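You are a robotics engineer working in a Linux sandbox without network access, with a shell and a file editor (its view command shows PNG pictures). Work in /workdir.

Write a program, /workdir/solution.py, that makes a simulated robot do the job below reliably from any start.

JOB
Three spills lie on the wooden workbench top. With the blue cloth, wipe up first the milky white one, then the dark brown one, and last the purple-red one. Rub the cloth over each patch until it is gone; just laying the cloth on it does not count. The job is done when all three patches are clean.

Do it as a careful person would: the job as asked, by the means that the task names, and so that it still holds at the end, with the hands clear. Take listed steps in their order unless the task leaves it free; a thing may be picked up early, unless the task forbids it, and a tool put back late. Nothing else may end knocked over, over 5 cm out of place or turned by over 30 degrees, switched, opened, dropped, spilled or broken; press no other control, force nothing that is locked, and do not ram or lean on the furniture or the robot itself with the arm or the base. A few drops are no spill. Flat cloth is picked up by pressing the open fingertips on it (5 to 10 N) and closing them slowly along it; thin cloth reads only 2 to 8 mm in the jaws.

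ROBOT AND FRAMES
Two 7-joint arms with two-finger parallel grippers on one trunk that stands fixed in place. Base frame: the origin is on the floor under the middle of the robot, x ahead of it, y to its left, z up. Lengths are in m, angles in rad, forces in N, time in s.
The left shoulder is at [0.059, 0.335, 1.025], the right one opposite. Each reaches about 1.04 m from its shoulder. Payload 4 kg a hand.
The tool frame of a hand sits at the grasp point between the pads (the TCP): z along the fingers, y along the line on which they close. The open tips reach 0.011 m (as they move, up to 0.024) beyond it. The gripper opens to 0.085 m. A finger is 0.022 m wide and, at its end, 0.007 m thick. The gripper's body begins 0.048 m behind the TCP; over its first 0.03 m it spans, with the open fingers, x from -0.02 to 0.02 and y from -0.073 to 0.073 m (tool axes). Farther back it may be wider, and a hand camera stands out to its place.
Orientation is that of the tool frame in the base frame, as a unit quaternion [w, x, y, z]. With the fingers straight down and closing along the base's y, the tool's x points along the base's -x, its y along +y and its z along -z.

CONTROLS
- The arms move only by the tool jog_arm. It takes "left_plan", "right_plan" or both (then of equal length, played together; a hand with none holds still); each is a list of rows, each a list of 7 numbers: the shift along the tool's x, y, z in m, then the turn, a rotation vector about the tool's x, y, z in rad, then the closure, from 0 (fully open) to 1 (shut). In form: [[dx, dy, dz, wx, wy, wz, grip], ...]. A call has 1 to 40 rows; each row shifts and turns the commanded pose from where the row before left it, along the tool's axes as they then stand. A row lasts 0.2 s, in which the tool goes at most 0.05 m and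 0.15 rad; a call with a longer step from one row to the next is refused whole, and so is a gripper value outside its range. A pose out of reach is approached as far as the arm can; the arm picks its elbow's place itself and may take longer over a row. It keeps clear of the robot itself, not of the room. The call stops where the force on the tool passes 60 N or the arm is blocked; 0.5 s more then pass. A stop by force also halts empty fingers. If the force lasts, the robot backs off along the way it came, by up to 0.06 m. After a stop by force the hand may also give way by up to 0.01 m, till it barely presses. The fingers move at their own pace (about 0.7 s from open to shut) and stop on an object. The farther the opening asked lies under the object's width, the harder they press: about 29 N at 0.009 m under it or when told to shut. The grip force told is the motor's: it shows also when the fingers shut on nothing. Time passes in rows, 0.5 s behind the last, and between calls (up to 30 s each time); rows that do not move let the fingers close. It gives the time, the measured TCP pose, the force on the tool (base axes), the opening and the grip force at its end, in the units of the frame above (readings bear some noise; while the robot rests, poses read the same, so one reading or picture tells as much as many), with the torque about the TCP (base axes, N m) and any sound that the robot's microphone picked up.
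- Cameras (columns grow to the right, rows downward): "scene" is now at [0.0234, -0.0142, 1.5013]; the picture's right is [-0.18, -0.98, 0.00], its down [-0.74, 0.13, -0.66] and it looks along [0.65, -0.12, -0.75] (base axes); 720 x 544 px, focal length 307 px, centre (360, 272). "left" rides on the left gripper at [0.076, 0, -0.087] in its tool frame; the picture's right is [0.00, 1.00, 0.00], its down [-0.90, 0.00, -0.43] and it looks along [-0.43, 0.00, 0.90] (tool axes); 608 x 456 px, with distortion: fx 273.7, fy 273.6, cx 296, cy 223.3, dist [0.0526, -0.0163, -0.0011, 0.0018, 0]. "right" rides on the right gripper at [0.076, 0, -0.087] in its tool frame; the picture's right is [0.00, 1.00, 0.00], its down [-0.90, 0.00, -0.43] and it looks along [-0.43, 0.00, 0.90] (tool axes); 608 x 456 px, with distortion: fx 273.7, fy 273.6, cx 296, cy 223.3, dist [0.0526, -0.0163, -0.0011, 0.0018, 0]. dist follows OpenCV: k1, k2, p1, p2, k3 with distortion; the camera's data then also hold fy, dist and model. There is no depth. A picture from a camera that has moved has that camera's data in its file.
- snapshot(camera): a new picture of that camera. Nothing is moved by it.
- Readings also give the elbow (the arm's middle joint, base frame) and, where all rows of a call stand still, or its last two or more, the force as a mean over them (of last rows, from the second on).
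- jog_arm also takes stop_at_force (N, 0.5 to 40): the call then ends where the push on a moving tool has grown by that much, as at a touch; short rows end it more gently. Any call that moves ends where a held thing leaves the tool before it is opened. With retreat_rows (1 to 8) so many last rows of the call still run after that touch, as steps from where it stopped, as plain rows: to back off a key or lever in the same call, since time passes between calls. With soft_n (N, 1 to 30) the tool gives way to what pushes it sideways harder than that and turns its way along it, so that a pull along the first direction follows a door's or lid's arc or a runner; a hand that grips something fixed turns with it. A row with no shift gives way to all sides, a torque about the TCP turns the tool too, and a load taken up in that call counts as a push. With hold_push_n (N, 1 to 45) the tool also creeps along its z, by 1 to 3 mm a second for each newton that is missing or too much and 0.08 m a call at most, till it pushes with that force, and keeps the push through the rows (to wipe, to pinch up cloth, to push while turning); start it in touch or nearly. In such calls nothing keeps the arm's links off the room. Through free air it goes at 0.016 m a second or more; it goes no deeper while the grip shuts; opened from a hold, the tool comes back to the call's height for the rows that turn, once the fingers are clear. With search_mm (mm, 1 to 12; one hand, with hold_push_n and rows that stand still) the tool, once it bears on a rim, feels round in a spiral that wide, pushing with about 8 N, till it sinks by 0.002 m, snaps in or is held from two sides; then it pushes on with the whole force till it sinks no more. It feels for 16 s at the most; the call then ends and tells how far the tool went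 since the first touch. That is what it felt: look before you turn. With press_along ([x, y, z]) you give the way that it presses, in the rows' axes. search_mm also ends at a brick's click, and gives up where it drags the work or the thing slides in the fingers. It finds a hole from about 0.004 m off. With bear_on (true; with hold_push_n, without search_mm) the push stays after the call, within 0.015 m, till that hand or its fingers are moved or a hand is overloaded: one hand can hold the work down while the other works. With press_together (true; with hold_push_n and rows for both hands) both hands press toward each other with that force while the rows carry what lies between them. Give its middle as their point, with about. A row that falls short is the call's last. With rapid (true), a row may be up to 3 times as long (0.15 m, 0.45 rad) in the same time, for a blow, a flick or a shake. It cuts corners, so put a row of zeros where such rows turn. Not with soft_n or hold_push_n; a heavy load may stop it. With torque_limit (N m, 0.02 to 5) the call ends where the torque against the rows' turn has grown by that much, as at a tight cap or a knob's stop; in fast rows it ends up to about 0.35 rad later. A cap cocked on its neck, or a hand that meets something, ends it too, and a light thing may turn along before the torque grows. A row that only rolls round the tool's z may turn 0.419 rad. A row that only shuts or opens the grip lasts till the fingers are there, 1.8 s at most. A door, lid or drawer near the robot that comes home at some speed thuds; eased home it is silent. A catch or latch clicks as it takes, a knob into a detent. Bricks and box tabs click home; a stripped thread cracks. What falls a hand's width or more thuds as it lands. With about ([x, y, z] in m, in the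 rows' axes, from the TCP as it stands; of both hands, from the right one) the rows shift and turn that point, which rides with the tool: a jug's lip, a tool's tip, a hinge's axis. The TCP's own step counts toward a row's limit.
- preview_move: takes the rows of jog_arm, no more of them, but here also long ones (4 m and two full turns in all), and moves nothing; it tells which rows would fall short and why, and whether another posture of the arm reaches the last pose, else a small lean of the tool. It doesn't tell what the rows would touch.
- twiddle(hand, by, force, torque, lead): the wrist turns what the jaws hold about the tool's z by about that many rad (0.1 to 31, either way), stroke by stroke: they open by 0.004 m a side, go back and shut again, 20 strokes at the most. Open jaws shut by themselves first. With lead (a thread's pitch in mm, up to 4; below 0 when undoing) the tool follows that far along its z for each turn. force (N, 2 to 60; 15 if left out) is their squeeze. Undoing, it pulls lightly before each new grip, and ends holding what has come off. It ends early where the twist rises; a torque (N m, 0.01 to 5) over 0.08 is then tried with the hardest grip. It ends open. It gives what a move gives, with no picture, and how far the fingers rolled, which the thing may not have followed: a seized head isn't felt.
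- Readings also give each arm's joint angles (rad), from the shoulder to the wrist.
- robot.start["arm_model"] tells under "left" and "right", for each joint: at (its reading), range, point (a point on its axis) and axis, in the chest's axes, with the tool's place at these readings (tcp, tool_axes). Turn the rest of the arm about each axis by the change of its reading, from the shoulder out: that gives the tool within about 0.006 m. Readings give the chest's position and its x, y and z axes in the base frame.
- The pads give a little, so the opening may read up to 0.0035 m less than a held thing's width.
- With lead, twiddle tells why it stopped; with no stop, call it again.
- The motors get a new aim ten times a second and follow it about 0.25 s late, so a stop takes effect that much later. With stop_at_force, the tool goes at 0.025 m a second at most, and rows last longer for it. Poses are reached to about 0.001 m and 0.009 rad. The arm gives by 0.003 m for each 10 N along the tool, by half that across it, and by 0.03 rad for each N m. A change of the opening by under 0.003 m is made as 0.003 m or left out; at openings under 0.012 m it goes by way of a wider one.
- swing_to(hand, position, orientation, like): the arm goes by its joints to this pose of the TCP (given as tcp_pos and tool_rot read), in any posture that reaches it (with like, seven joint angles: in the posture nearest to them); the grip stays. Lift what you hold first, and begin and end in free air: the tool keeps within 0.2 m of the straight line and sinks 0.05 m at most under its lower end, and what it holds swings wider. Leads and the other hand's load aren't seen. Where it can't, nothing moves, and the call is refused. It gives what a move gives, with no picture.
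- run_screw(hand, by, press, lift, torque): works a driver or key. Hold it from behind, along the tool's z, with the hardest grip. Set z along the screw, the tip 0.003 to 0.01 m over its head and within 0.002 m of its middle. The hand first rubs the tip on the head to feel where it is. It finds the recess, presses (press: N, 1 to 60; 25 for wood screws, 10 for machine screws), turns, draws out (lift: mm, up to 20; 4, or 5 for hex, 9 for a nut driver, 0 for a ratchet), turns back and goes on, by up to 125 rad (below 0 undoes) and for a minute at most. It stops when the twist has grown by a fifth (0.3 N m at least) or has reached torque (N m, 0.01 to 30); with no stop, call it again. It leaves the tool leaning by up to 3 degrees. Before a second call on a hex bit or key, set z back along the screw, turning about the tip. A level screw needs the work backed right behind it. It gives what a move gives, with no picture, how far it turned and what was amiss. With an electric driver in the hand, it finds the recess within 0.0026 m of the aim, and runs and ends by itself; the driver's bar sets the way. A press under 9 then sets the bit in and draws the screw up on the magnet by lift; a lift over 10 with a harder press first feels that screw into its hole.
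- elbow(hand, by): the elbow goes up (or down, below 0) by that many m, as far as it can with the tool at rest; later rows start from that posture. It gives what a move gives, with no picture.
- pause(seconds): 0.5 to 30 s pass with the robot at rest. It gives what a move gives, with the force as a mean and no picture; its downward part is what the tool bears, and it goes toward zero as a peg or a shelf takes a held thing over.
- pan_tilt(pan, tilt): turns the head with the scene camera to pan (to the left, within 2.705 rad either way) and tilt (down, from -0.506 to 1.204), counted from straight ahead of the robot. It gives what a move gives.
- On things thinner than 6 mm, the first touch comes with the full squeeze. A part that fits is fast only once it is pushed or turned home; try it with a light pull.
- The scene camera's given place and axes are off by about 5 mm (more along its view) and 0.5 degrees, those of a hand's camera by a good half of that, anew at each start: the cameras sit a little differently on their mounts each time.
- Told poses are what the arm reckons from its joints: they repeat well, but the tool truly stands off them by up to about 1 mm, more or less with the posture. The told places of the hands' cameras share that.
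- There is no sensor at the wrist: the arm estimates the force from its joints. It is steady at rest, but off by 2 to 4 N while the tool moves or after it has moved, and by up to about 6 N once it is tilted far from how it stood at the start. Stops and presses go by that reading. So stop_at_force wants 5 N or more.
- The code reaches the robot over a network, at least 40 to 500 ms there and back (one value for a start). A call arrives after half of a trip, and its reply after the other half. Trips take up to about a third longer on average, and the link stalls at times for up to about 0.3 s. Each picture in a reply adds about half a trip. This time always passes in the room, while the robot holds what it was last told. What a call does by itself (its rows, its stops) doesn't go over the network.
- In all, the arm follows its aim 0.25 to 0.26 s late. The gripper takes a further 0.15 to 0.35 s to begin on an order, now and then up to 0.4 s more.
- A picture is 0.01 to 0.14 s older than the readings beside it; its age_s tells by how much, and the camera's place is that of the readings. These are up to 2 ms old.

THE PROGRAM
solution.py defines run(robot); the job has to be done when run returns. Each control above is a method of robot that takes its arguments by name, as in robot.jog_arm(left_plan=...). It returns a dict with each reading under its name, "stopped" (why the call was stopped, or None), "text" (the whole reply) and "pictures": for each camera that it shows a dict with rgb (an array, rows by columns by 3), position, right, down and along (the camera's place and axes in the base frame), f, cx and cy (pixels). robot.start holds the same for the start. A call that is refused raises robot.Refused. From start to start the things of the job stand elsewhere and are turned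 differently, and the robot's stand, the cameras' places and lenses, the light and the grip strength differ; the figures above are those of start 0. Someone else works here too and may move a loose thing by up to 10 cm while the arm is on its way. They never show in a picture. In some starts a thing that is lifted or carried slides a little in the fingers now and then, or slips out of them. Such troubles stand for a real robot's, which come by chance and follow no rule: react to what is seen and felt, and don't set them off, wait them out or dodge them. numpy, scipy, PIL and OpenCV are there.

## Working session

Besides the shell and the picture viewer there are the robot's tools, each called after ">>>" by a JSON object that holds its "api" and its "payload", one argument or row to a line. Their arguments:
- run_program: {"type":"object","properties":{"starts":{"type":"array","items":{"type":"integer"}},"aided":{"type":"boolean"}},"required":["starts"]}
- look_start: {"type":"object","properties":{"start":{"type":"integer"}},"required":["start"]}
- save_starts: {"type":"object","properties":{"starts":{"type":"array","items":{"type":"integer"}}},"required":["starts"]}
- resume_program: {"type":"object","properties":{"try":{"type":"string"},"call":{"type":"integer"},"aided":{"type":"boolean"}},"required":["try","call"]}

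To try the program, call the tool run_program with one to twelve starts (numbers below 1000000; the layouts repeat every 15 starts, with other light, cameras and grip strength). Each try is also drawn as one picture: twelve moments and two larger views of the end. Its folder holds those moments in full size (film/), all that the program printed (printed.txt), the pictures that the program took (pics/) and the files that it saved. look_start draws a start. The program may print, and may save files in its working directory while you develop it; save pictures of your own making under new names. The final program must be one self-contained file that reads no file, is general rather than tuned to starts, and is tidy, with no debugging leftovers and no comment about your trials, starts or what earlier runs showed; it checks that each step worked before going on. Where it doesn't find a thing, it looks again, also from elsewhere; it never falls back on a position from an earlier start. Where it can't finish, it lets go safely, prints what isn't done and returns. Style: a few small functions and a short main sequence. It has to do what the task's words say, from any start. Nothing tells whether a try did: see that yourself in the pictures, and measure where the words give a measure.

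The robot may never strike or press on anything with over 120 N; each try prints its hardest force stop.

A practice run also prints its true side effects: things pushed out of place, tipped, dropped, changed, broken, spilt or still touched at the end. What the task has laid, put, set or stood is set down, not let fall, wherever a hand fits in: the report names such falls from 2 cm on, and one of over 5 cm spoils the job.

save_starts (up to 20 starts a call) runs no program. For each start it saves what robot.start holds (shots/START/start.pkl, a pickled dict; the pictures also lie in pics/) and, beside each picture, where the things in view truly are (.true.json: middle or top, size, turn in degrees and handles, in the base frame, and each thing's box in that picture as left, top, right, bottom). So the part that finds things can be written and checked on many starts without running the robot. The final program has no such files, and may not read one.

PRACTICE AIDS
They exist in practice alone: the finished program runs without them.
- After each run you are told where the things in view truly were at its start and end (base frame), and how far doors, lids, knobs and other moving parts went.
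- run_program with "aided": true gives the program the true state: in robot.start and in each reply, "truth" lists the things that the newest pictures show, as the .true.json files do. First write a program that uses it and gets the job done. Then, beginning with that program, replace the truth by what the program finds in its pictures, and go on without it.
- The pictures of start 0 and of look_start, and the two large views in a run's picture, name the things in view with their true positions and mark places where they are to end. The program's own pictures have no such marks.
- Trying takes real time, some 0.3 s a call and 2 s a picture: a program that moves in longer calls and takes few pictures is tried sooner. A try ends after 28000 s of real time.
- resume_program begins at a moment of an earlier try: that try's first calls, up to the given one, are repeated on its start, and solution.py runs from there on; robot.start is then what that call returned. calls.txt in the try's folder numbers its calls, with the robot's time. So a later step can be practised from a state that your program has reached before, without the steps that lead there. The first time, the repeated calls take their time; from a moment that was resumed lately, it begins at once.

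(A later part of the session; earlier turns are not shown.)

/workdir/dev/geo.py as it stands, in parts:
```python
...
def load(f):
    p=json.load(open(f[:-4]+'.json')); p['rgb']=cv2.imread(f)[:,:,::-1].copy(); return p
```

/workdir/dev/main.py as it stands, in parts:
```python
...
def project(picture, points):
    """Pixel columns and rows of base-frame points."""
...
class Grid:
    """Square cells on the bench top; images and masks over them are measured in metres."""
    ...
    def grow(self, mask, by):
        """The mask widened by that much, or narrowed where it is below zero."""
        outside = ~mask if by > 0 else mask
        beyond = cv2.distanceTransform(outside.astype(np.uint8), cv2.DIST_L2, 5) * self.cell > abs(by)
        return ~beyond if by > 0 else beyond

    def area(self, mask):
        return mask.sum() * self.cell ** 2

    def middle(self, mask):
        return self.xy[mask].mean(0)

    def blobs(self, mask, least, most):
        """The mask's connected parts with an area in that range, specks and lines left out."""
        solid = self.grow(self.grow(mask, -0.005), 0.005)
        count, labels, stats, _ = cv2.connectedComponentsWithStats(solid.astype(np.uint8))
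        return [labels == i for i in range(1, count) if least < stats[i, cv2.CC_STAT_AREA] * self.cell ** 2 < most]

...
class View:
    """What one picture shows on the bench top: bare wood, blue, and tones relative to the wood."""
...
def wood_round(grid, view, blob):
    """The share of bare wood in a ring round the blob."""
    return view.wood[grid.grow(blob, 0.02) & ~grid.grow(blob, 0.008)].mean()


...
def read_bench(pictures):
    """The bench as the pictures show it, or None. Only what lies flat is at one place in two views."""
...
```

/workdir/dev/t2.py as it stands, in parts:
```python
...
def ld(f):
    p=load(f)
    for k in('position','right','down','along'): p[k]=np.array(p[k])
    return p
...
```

```bash
cd /workdir && python -c "
import pickle,numpy as np
for s in range(15):
    d=pickle.load(open(f'shots/{s}/start.pkl','rb'))
    import json
    t=json.load(open(f'shots/{s}/pics/000_scene.true.json'))['things']
    print(s,d['chest position'],np.round(d['arm_model']['right']['point'][1],3),[(x['name'],x['centre']) for x in t][:1])
print(d['arm_model']['right'])
print(t)
"
```

```text
0 [0.0, -0.0001, 1.0247] [ 0.06  -0.335  0.   ] [('microfibre cloth', [0.792, -0.372, 0.883])]
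1 [0.0002, 0.0002, 1.025] [ 0.061 -0.335  0.   ] [('microfibre cloth', [0.742, -0.372, 0.883])]
2 [0.0002, 0.0002, 1.0247] [ 0.063 -0.334  0.   ] [('microfibre cloth', [0.692, -0.372, 0.883])]
3 [-0.0, 0.0, 1.025] [ 0.06  -0.335  0.   ] [('microfibre cloth', [0.692, -0.422, 0.883])]
4 [-0.0, -0.0001, 1.0247] [ 0.058 -0.335  0.   ] [('microfibre cloth', [0.692, -0.372, 0.883])]
5 [-0.0002, -0.0, 1.0248] [ 0.058 -0.335  0.   ] [('microfibre cloth', [0.692, -0.372, 0.883])]
6 [0.0001, 0.0001, 1.0248] [ 0.06  -0.335  0.   ] [('microfibre cloth', [0.742, -0.372, 0.883])]
7 [-0.0001, 0.0001, 1.0249] [ 0.06  -0.335  0.   ] [('microfibre cloth', [0.692, -0.322, 0.883])]
8 [-0.0001, -0.0002, 1.0247] [ 0.059 -0.335  0.   ] [('microfibre cloth', [0.742, -0.422, 0.883])]
9 [0.0001, 0.0, 1.0249] [ 0.06  -0.335  0.   ] [('microfibre cloth', [0.792, -0.422, 0.883])]
10 [0.0, -0.0, 1.0249] [ 0.06  -0.335  0.   ] [('microfibre cloth', [0.792, -0.372, 0.883])]
11 [0.0, 0.0003, 1.0248] [ 0.058 -0.335  0.   ] [('microfibre cloth', [0.692, -0.372, 0.883])]
12 [-0.0, 0.0002, 1.0249] [ 0.063 -0.335  0.   ] [('microfibre cloth', [0.692, -0.372, 0.883])]
13 [-0.0, -0.0, 1.0248] [ 0.061 -0.335  0.   ] [('microfibre cloth', [0.742, -0.372, 0.883])]
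14 [0.0, 0.0002, 1.0247] [ 0.06  -0.335  0.   ] [('microfibre cloth', [0.792, -0.372, 0.883])]
{'at': [0.0007, 0.32969, -0.64054, 1.46625, 0.1967, 1.41075, 2.4953], 'range': [[-3.05433, 3.05433], [-2.19911, 2.19911], [-3.05433, 3.05433], [0.03491, 2.53073], [-3.05433, 3.05433], [-2.04204, 2.04204], [-3.05433, 3.05433]], 'point': [[0.06, -0.33, -0.1284], [0.06, -0.3354, 0.0], [0.1281, -0.3417, 0.199], [0.1926, -0.3365, 0.3993], [0.3532, -0.2074, 0.3673], [0.4366, -0.1443, 0.3504], [0.4364, -0.1441, 0.183]], 'axis': [[0.0, 0.0, 1.0], [-0.0007, 1.0, 0.0], [-0.3238, -0.0002, -0.9461], [-0.566, 0.8013, 0.1935], [-0.7878, -0.595, 0.1595], [-0.6026, 0.798, 0.0006], [0.0005, -0.0004, 1.0]], 'slides': [False, False, False, False, False, False, False], 'tcp': [0.4363, -0.144, 0.0409], 'tool_axes': [[-1.0, -0.0004, 0.0005], [-0.0004, 1.0, 0.0004], [-0.0005, 0.0004, -1.0]]}
[{'name': 'microfibre cloth', 'centre': [0.792, -0.372, 0.883], 'corners': [[0.911, -0.253, 0.883], [0.669, -0.246, 0.883], [0.665, -0.485, 0.883], [0.906, -0.492, 0.883]], 'top_z': 0.885, 'own_corners': [[0.669, -0.246, 0.883], [0.665, -0.485, 0.883], [0.906, -0.492, 0.883], [0.911, -0.253, 0.883]], 'lies_open': 1.0, 'box': [446, 268, 507, 313]}]
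```

```bash
cd /workdir && ls runs/008_start0 runs/008_start0/pics && cat dev/geo.py && python dev/t3.py && cp dev/o.png dev/o_free.png
```

```text
runs/008_start0:
calls.txt
film
film.png
log.txt
pics
printed.txt
solution.py

runs/008_start0/pics:
000_left.json
000_left.png
000_right.json
000_right.png
000_scene.json
000_scene.png
004_scene.json
004_scene.png
005_right.json
005_right.png
006_left.json
006_left.png
008_right.json
008_right.png
012_right.json
012_right.png
013_scene.json
013_scene.png
import numpy as np, cv2
def project(p, P):
    d=P-np.asarray(p['position'])
    z=d@np.asarray(p['along']); x=d@np.asarray(p['right'])/z; y=d@np.asarray(p['down'])/z
    if p.get('dist') is not None:
        k1,k2,p1,p2,k3=p['dist']; r2=x*x+y*y
        g=1+k1*r2+k2*r2*r2+k3*r2**3
        bad=r2>3
        x,y=x*g+2*p1*x*y+p2*(r2+2*x*x), y*g+p1*(r2+2*y*y)+2*p2*x*y
        x=np.where(bad,99,x)
    x=np.where(z<0.01,99,x)
    return x*p['f']+p['cx'], y*p.get('fy',p['f'])+p['cy']
def ortho(p,z=0.881,x0=0.4,x1=1.2,y0=-0.8,y1=0.6,res=0.001):
    xs=np.arange(x1,x0,-res); ys=np.arange(y1,y0,-res)
    X,Y=np.meshgrid(xs,ys,indexing='ij')
    u,v=project(p,np.stack([X,Y,np.full_like(X,z)],-1))
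    return cv2.remap(p['rgb'],u.astype('f4'),v.astype('f4'),cv2.INTER_CUBIC)
def grid(im,x1=1.2,y1=0.6,res=0.001):
    im=im.copy()
    for x in np.arange(0,1.3,0.1):
        r=int(round((x1-x)/res)); 
        if 0<=r<im.shape[0]: im[r,::4]=(0,255,0); cv2.putText(im,'%.1f'%x,(0,r),0,.4,(0,255,0))
    for y in np.arange(-1,1,0.1):
        c=int(round((y1-y)/res))
        if 0<=c<im.shape[1]: im[::4,c]=(0,255,0); cv2.putText(im,'%.1f'%y,(c,12),0,.4,(0,255,0))
    return im
import json
def load(f):
    p=json.load(open(f[:-4]+'.json')); p['rgb']=cv2.imread(f)[:,:,::-1].copy(); return p
5.551115123125783e-16
2 0.884 1.0s [0.004 0.002] [(array([0.04 , 0.563]), 48), (array([-0.07 ,  0.405]), 48), (array([0.038, 0.237]), 46)] [0. 0.] [-0.4, -0.19, -0.5]
6 0.881 0.8s [-0.001  0.004] [(array([0.037, 0.56 ]), 49), (array([-0.072,  0.4  ]), 46), (array([0.034, 0.234]), 46)] [0.002 0.   ] [-0.41, -0.18, -0.51]
7 0.884 0.7s [0.004 0.006] [(array([0.04 , 0.566]), 45), (array([-0.07 ,  0.408]), 48), (array([0.038, 0.24 ]), 47)] [0.004 0.002] [-0.42, -0.2, -0.51]
13 0.884 0.8s [ 0.005 -0.001] [(array([0.044, 0.566]), 51), (array([-0.068,  0.404]), 48), (array([0.041, 0.235]), 48)] [-0.002  0.   ] [-0.4, -0.2, -0.49]
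21 0.883 0.7s [0.001 0.001] [(array([0.041, 0.565]), 48), (array([-0.068,  0.405]), 49), (array([0.04 , 0.236]), 49)] [ 0.006 -0.004] [-0.38, -0.19, -0.49]
23 0.881 0.7s [0.003 0.001] [(array([0.042, 0.564]), 49), (array([-0.069,  0.404]), 47), (array([0.041, 0.236]), 45)] [-0.004  0.   ] [-0.38, -0.2, -0.5]
24 0.882 0.7s [ 0.003 -0.003] [(array([0.04, 0.56]), 50), (array([-0.071,  0.4  ]), 47), (array([0.037, 0.232]), 47)] [ 0.002 -0.002] [-0.36, -0.17, -0.45]
25 0.877 0.7s [-0.     0.005] [(array([0.039, 0.568]), 49), (array([-0.07 ,  0.407]), 47), (array([0.037, 0.24 ]), 47)] [0.002 0.   ] [-0.38, -0.19, -0.46]
26 0.882 0.8s [0.007 0.001] [(array([0.041, 0.564]), 50), (array([-0.069,  0.403]), 49), (array([0.038, 0.236]), 47)] [ 0.004 -0.002] [-0.4, -0.19, -0.5]
27 0.884 0.8s [0.005 0.   ] [(array([0.038, 0.561]), 50), (array([-0.071,  0.401]), 47), (array([0.037, 0.235]), 47)] [ 0.002 -0.002] [-0.41, -0.21, -0.51]
29 0.882 0.8s [0.003 0.007] [(array([0.041, 0.574]), 50), (array([-0.07,  0.41]), 49), (array([0.037, 0.243]), 47)] [0.006 0.002] [-0.39, -0.19, -0.43]
33 0.888 0.8s [-0.     0.006] [(array([0.031, 0.556]), 49), (array([-0.076,  0.398]), 44), (array([0.03 , 0.232]), 44)] [0.002 0.   ] [-0.41, -0.19, -0.53]
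```

View /workdir/start0/pics/000_scene.png

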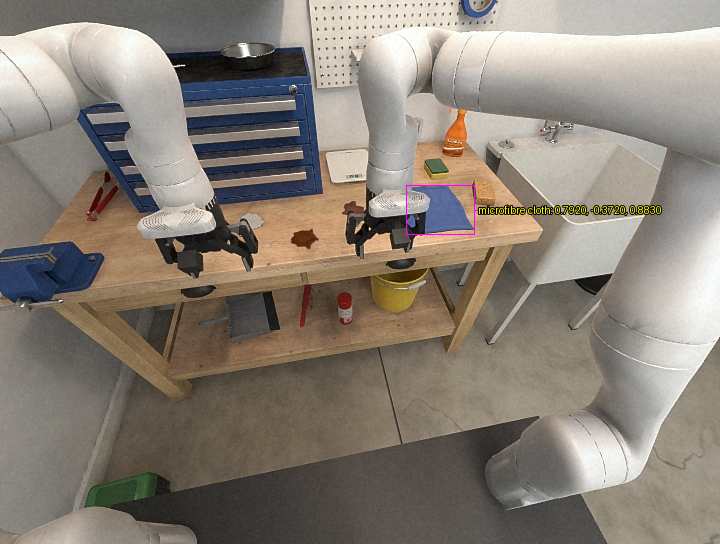

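View /workdir/dev/o_free.png

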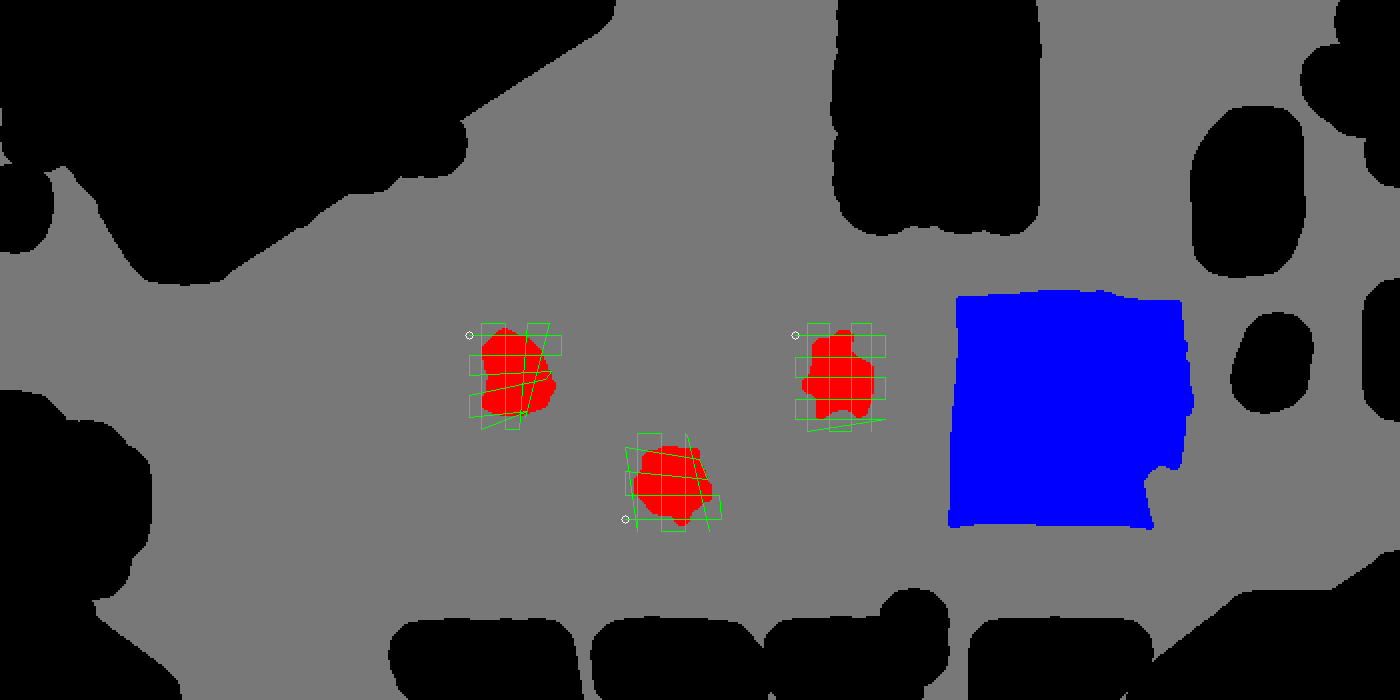

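View /workdir/runs/008_start7/film.png

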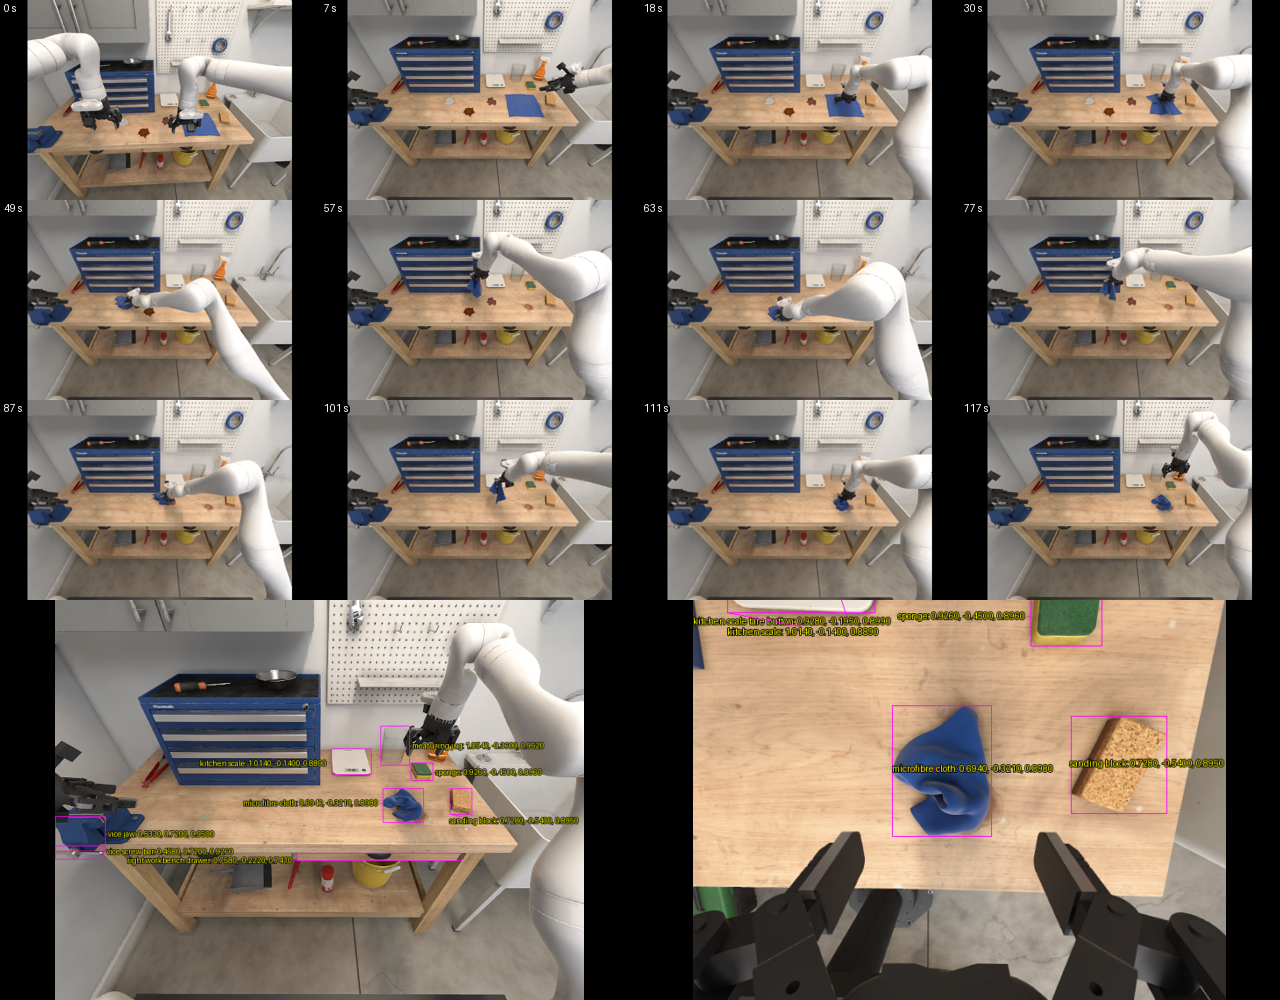

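```bash
cd /workdir && cat > dev/t4.py <<'E'
import sys; sys.path.insert(0,'dev')
from t2 import ld
from main import *
import glob
rows=[]
for s in map(int,sys.argv[1:]):
    fs=[f for f in sorted(glob.glob(f'runs/007_start{s}/pics/*.png')) if '000_' not in f]
    P=[ld(f) for f in fs]
    b=read_bench(P[:3]); g=b.grid
    ims=[];ims2=[]
    for p in P[:3]:
        u,v=project(p,np.dstack([g.xy,np.full(g.xy.shape[:2],g.height)]))
        o=cv2.remap(p['rgb'],u,v,cv2.INTER_LINEAR); V=View(g,p)
        e=b.free&~g.grow(b.free,-0.003); o[e]=(255,0,0)
        m=np.zeros_like(o); m[V.seen]=60; m[V.wood]=(200,160,100); m[V.blue]=(0,0,255); m[e]=(255,0,0)
        ims.append(o[::-1,::-1]); ims2.append(m[::-1,::-1])
    rows+=[np.hstack(ims),np.hstack(ims2)]
cv2.imwrite('dev/o.png',cv2.resize(np.vstack(rows),None,fx=.8,fy=.8,interpolation=cv2.INTER_AREA)[:,:,::-1])
E
python dev/t4.py 33 29
```

```text
(no output)
```

View /workdir/dev/o.png

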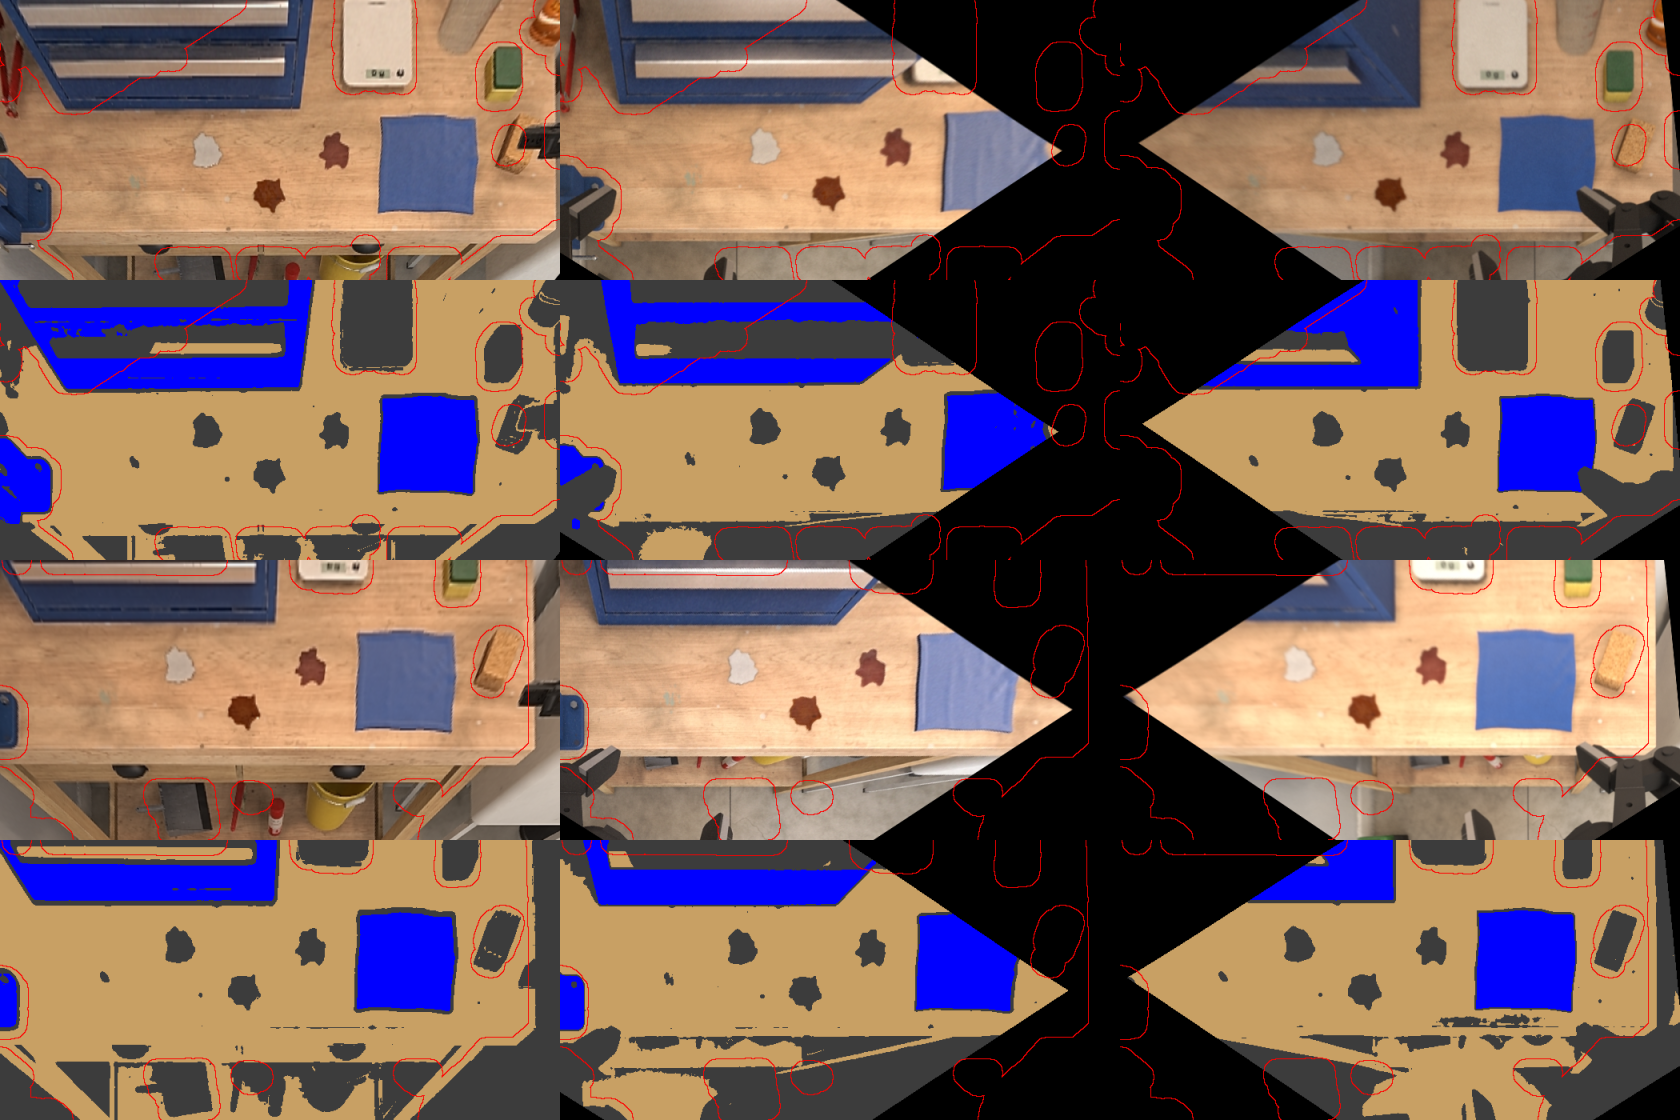

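```bash
cd /workdir && cat > dev/t5.py <<'E'
import sys; sys.path.insert(0,'dev')
from t2 import ld
from main import *
import glob,json
np.set_printoptions(precision=2,suppress=True,linewidth=200)
C={};O={}
for s in [2, 6, 7, 13, 21, 23, 24, 25, 26, 27, 29, 33]:
    c=np.array(json.load(open(f'shots/{s%15}/pics/000_scene.true.json'))['things'][0]['centre'][:2])
    fs=[f for f in sorted(glob.glob(f'runs/007_start{s}/pics/*.png')) if '000_' not in f]
    g=Grid(0.881,0.002)
    for f in fs:
        k=f.split('/')[-1][:-4]
        V=View(g,ld(f))
        for b in g.blobs(V.blue,0.004,1):
            ft=np.r_[np.median(V.relative[b],0),np.median(V.tones[b],0)-np.median(V.tones[V.wood],0),wood_round(g,V,b),g.area(b)*100]
            (C if np.linalg.norm(g.middle(b)-c)<0.1 else O).setdefault(k,[]).append(ft)
for k in C:
    print(k,'cloth',len(C[k]),np.min(C[k],0),np.max(C[k],0))
    if k in O: print(k,'other',len(O[k]),np.min(O[k],0),np.max(O[k],0))
E
python dev/t5.py
```

```text
004_scene cloth 12 [-0.42 -1.04 -0.12 -0.34 -1.06 -0.12  0.8   5.37] [-0.36 -0.96 -0.1  -0.25 -0.97 -0.1   0.99  5.97]
004_scene other 23 [-0.84 -1.21 -0.11 -0.97 -1.26 -0.13  0.22  0.47] [-0.64 -0.91 -0.05 -0.84 -0.98 -0.05  1.    9.6 ]
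005_left cloth 12 [-0.21 -0.76 -0.12 -0.15 -0.78 -0.11  0.43  4.1 ] [-0.18 -0.66 -0.09 -0.05 -0.71 -0.09  0.9   5.45]
005_left other 21 [-0.79 -1.21 -0.11 -0.98 -1.2  -0.12  0.27  0.41] [-0.63 -0.9  -0.05 -0.82 -0.96 -0.05  1.    8.88]
006_right cloth 12 [-0.53 -1.28 -0.12 -0.48 -1.29 -0.11  0.9   5.4 ] [-0.43 -1.06 -0.08 -0.41 -1.09 -0.08  1.    6.  ]
006_right other 12 [-0.66 -0.94 -0.12 -0.81 -1.   -0.12  0.51  3.48] [-0.58 -0.87 -0.09 -0.72 -0.91 -0.1   0.69  7.2 ]
008_right cloth 10 [-0.53 -1.18 -0.12 -0.51 -1.2  -0.1   0.59  4.13] [-0.47 -1.09 -0.09 -0.37 -1.15 -0.09  0.68  4.35]
008_right other 10 [-0.68 -0.97 -0.12 -0.85 -1.   -0.12  0.61  2.12] [-0.63 -0.9  -0.1  -0.76 -0.94 -0.1   0.78  2.49]
011_right cloth 12 [-0.65 -1.39 -0.08 -0.66 -1.43 -0.08  0.89  5.63] [-0.62 -1.35 -0.06 -0.63 -1.37 -0.06  0.92  6.08]
009_right cloth 2 [-0.51 -1.14 -0.1  -0.42 -1.18 -0.1   0.62  4.27] [-0.5  -1.13 -0.09 -0.4  -1.17 -0.09  0.62  4.29]
009_right other 2 [-0.66 -0.93 -0.11 -0.84 -0.96 -0.11  0.72  2.34] [-0.64 -0.91 -0.1  -0.79 -0.93 -0.11  0.74  2.39]
```

```bash
cd /workdir && head -20 runs/008_start33/log.txt | cut -c1-220; head -12 runs/008_start29/log.txt | cut -c1-220; cat runs/008_start33/printed.txt; cat runs/008_start33/calls.txt | head -20
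```

```text
4.9 jog_arm 21 [] [0.5795, -0.3607, 1.1298] F [1.4, 0.0, 0.6] w 0.0853 q [-0.759, 0.232, -0.307, 1.719, -0.922, 1.007, 1.613] []
6.2 pan_tilt 0 ['pan', 'tilt'] [0.5796, -0.3607, 1.1297] F [1.4, 0.0, 0.5] w 0.0853 q [-0.759, 0.232, -0.307, 1.719, -0.92, 1.007, 1.613] []
   snap scene ([0.692, -0.422, 0.883], [[0.569, -0.296, 0.883], [0.565, -0.535, 0.883], [0.806, -0.542, 0.883], [0.811, -0.303, 0.883]])
   snap right ([0.692, -0.422, 0.883], [[0.569, -0.296, 0.883], [0.565, -0.535, 0.883], [0.806, -0.542, 0.883], [0.811, -0.303, 0.883]])
   snap left ([0.692, -0.422, 0.883], [[0.569, -0.296, 0.883], [0.565, -0.535, 0.883], [0.806, -0.542, 0.883], [0.811, -0.303, 0.883]])
9.8 jog_arm 7 [] [0.5861, -0.3801, 1.1068] F [1.3, 1.1, 1.2] w 0.0853 q [0.066, 0.197, 0.213, 1.541, -0.082, 0.958, 0.084] []
   snap right ([0.692, -0.422, 0.883], [[0.569, -0.296, 0.883], [0.565, -0.535, 0.883], [0.806, -0.542, 0.883], [0.811, -0.303, 0.883]])
11.0 jog_arm 2 [] [0.614, -0.4213, 1.1044] F [1.7, 0.3, -0.5] w 0.0853 q [0.003, 0.279, 0.239, 1.442, -0.112, 0.983, 0.101] []
   snap right ([0.692, -0.422, 0.883], [[0.569, -0.296, 0.883], [0.565, -0.535, 0.883], [0.806, -0.542, 0.883], [0.811, -0.303, 0.883]])
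12.9 jog_arm 5 [] [0.6952, -0.4233, 0.9388] F [1.9, -0.2, 2.0] w 0.0853 q [-0.037, 0.689, 0.206, 1.253, -0.164, 0.948, 0.113] []
16.2 jog_arm 15 ['stop_at_force'] [0.6955, -0.4238, 0.8964] F [1.5, -0.5, 3.7] w 0.0853 q [-0.042, 0.735, 0.192, 1.314, -0.173, 0.845, 0.126] ["stopped in row 14 (right hand): the force on the tool changed by as much as 
   snap right ([0.692, -0.422, 0.883], [[0.57, -0.297, 0.883], [0.565, -0.535, 0.883], [0.806, -0.542, 0.883], [0.811, -0.303, 0.883]])
   snap scene ([0.692, -0.422, 0.883], [[0.57, -0.297, 0.883], [0.565, -0.535, 0.883], [0.806, -0.542, 0.883], [0.811, -0.303, 0.883]])
22.8 jog_arm 18 ['hold_push_n', 'press_along'] [0.6951, -0.4242, 0.9084] F [1.7, 0.0, 7.0] w 0.0088 q [-0.044, 0.716, 0.192, 1.307, -0.169, 0.862, 0.129] []
24.8 jog_arm 6 [] [0.6949, -0.4234, 1.1118] F [0.1, 0.7, 0.4] w 0.0085 q [-0.07, 0.637, 0.206, 0.787, -0.147, 1.464, 0.077] []
29.7 jog_arm 20 [] [0.7576, 0.1738, 0.945] F [0.8, 0.9, 0.7] w 0.0075 q [0.632, 0.955, 0.005, 0.965, 0.024, 0.424, -0.037] []
32.7 jog_arm 16 ['stop_at_force'] [0.7588, 0.1742, 0.9117] F [1.3, 1.4, 2.9] w 0.0075 q [0.628, 0.99, 0.003, 1.009, 0.024, 0.333, -0.037] ["stopped in row 12 (right hand): the force on the tool changed by as much as was 
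41.3 jog_arm 40 ['hold_push_n', 'press_along'] [0.7466, 0.1184, 0.9086] F [-4.7, -0.9, 13.1] w 0.0075 q [0.529, 0.901, -0.068, 1.227, 0.03, 0.204, 0.035] []
43.1 jog_arm 6 ['hold_push_n', 'press_along'] [0.6796, 0.1152, 0.9089] F [6.7, -1.0, 10.2] w 0.0075 q [0.656, 0.784, 0.042, 1.492, -0.002, 0.045, -0.033] []
44.9 jog_arm 6 [] [0.678, 0.1172, 1.1033] F [1.3, -0.2, -1.5] w 0.0075 q [0.613, 0.583, -0.016, 1.171, 0.002, 0.586, 0.009] []
4.9 jog_arm 21 [] [0.5801, -0.3603, 1.1297] F [2.4, 0.4, 0.5] w 0.0851 q [-1.054, 0.29, -0.698, 1.707, -0.792, 0.92, 1.52] []
6.4 pan_tilt 0 ['pan', 'tilt'] [0.5801, -0.3601, 1.1299] F [2.2, 0.6, 0.3] w 0.0851 q [-1.052, 0.288, -0.698, 1.707, -0.792, 0.92, 1.52] []
   snap scene ([0.792, -0.372, 0.883], [[0.669, -0.246, 0.883], [0.665, -0.485, 0.883], [0.906, -0.492, 0.883], [0.911, -0.253, 0.883]])
   snap right ([0.792, -0.372, 0.883], [[0.669, -0.246, 0.883], [0.665, -0.485, 0.883], [0.906, -0.492, 0.883], [0.911, -0.253, 0.883]])
   snap left ([0.792, -0.372, 0.883], [[0.669, -0.246, 0.883], [0.665, -0.485, 0.883], [0.906, -0.492, 0.883], [0.911, -0.253, 0.883]])
11.5 jog_arm 7 [] [0.7161, -0.3666, 1.1019] F [2.2, 0.1, -0.7] w 0.0851 q [0.023, 0.513, 0.148, 1.094, -0.098, 1.087, 0.061] []
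   snap right ([0.792, -0.372, 0.883], [[0.669, -0.246, 0.883], [0.665, -0.485, 0.883], [0.906, -0.492, 0.883], [0.911, -0.253, 0.883]])
14.2 jog_arm 5 [] [0.7976, -0.3695, 0.9317] F [1.5, 0.1, -1.0] w 0.0851 q [-0.012, 0.969, 0.134, 0.707, -0.122, 1.215, 0.061] []
17.6 jog_arm 14 ['stop_at_force'] [0.7978, -0.3696, 0.8965] F [1.9, 1.3, 2.8] w 0.0851 q [-0.014, 0.986, 0.127, 0.784, -0.126, 1.117, 0.068] ["stopped in row 12 (right hand): the force on the tool changed by as much as w
   snap right ([0.792, -0.372, 0.883], [[0.669, -0.246, 0.883], [0.665, -0.485, 0.883], [0.906, -0.492, 0.883], [0.911, -0.253, 0.883]])
   snap scene ([0.792, -0.372, 0.883], [[0.669, -0.246, 0.883], [0.665, -0.485, 0.883], [0.906, -0.492, 0.883], [0.911, -0.253, 0.883]])
23.6 jog_arm 18 ['hold_push_n', 'press_along'] [0.7987, -0.3683, 0.9088] F [1.3, 1.0, 6.9] w 0.0076 q [-0.016, 0.979, 0.126, 0.757, -0.126, 1.148, 0.066] []
milky white remnant cm2 0.0 t 46.5
dark brown remnant cm2 0.0 t 67.8
purple-red remnant cm2 0.0 t 88.7
left: []
1 4.9 s jog_arm
2 6.2 s pan_tilt
3 6.3 s snapshot
4 6.4 s snapshot
5 6.6 s snapshot
6 9.8 s jog_arm
7 9.9 s snapshot
8 11.0 s jog_arm
9 11.1 s snapshot
10 12.9 s jog_arm
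11 16.2 s jog_arm
12 16.3 s snapshot
13 16.5 s snapshot
14 22.8 s jog_arm
15 24.8 s jog_arm
16 29.7 s jog_arm
17 32.7 s jog_arm
18 41.3 s jog_arm
19 43.1 s jog_arm
20 44.9 s jog_arm
```

```bash
cd /workdir && ls runs/008_start7/pics | grep png; cat dev/tile.py; python dev/tile.py dev/o.png 3 0.8 $(ls runs/008_start7/pics/*right.png | tail -3) $(ls runs/008_start33/pics/*right.png | tail -3)
```

```text
000_left.png
000_right.png
000_scene.png
004_scene.png
005_right.png
006_left.png
008_right.png
013_right.png
014_scene.png
027_right.png
028_scene.png
038_right.png
039_scene.png
049_right.png
050_scene.png
import sys,cv2,numpy as np,os
# tile.py out cols scale files...
out,cols,sc=sys.argv[1],int(sys.argv[2]),float(sys.argv[3]); ims=[]
for f in sys.argv[4:]:
    im=cv2.imread(f); im=cv2.resize(im,None,fx=sc,fy=sc,interpolation=cv2.INTER_AREA if sc<1 else cv2.INTER_CUBIC)
    cv2.putText(im,os.path.basename(f),(5,15),0,.5,(0,255,0),1); ims.append(im)
H=max(i.shape[0] for i in ims); W=max(i.shape[1] for i in ims)
R=(len(ims)+cols-1)//cols; o=np.zeros((R*H,cols*W,3),'u1')
for k,i in enumerate(ims): o[k//cols*H:k//cols*H+i.shape[0],k%cols*W:k%cols*W+i.shape[1]]=i
cv2.imwrite(out,o)
```

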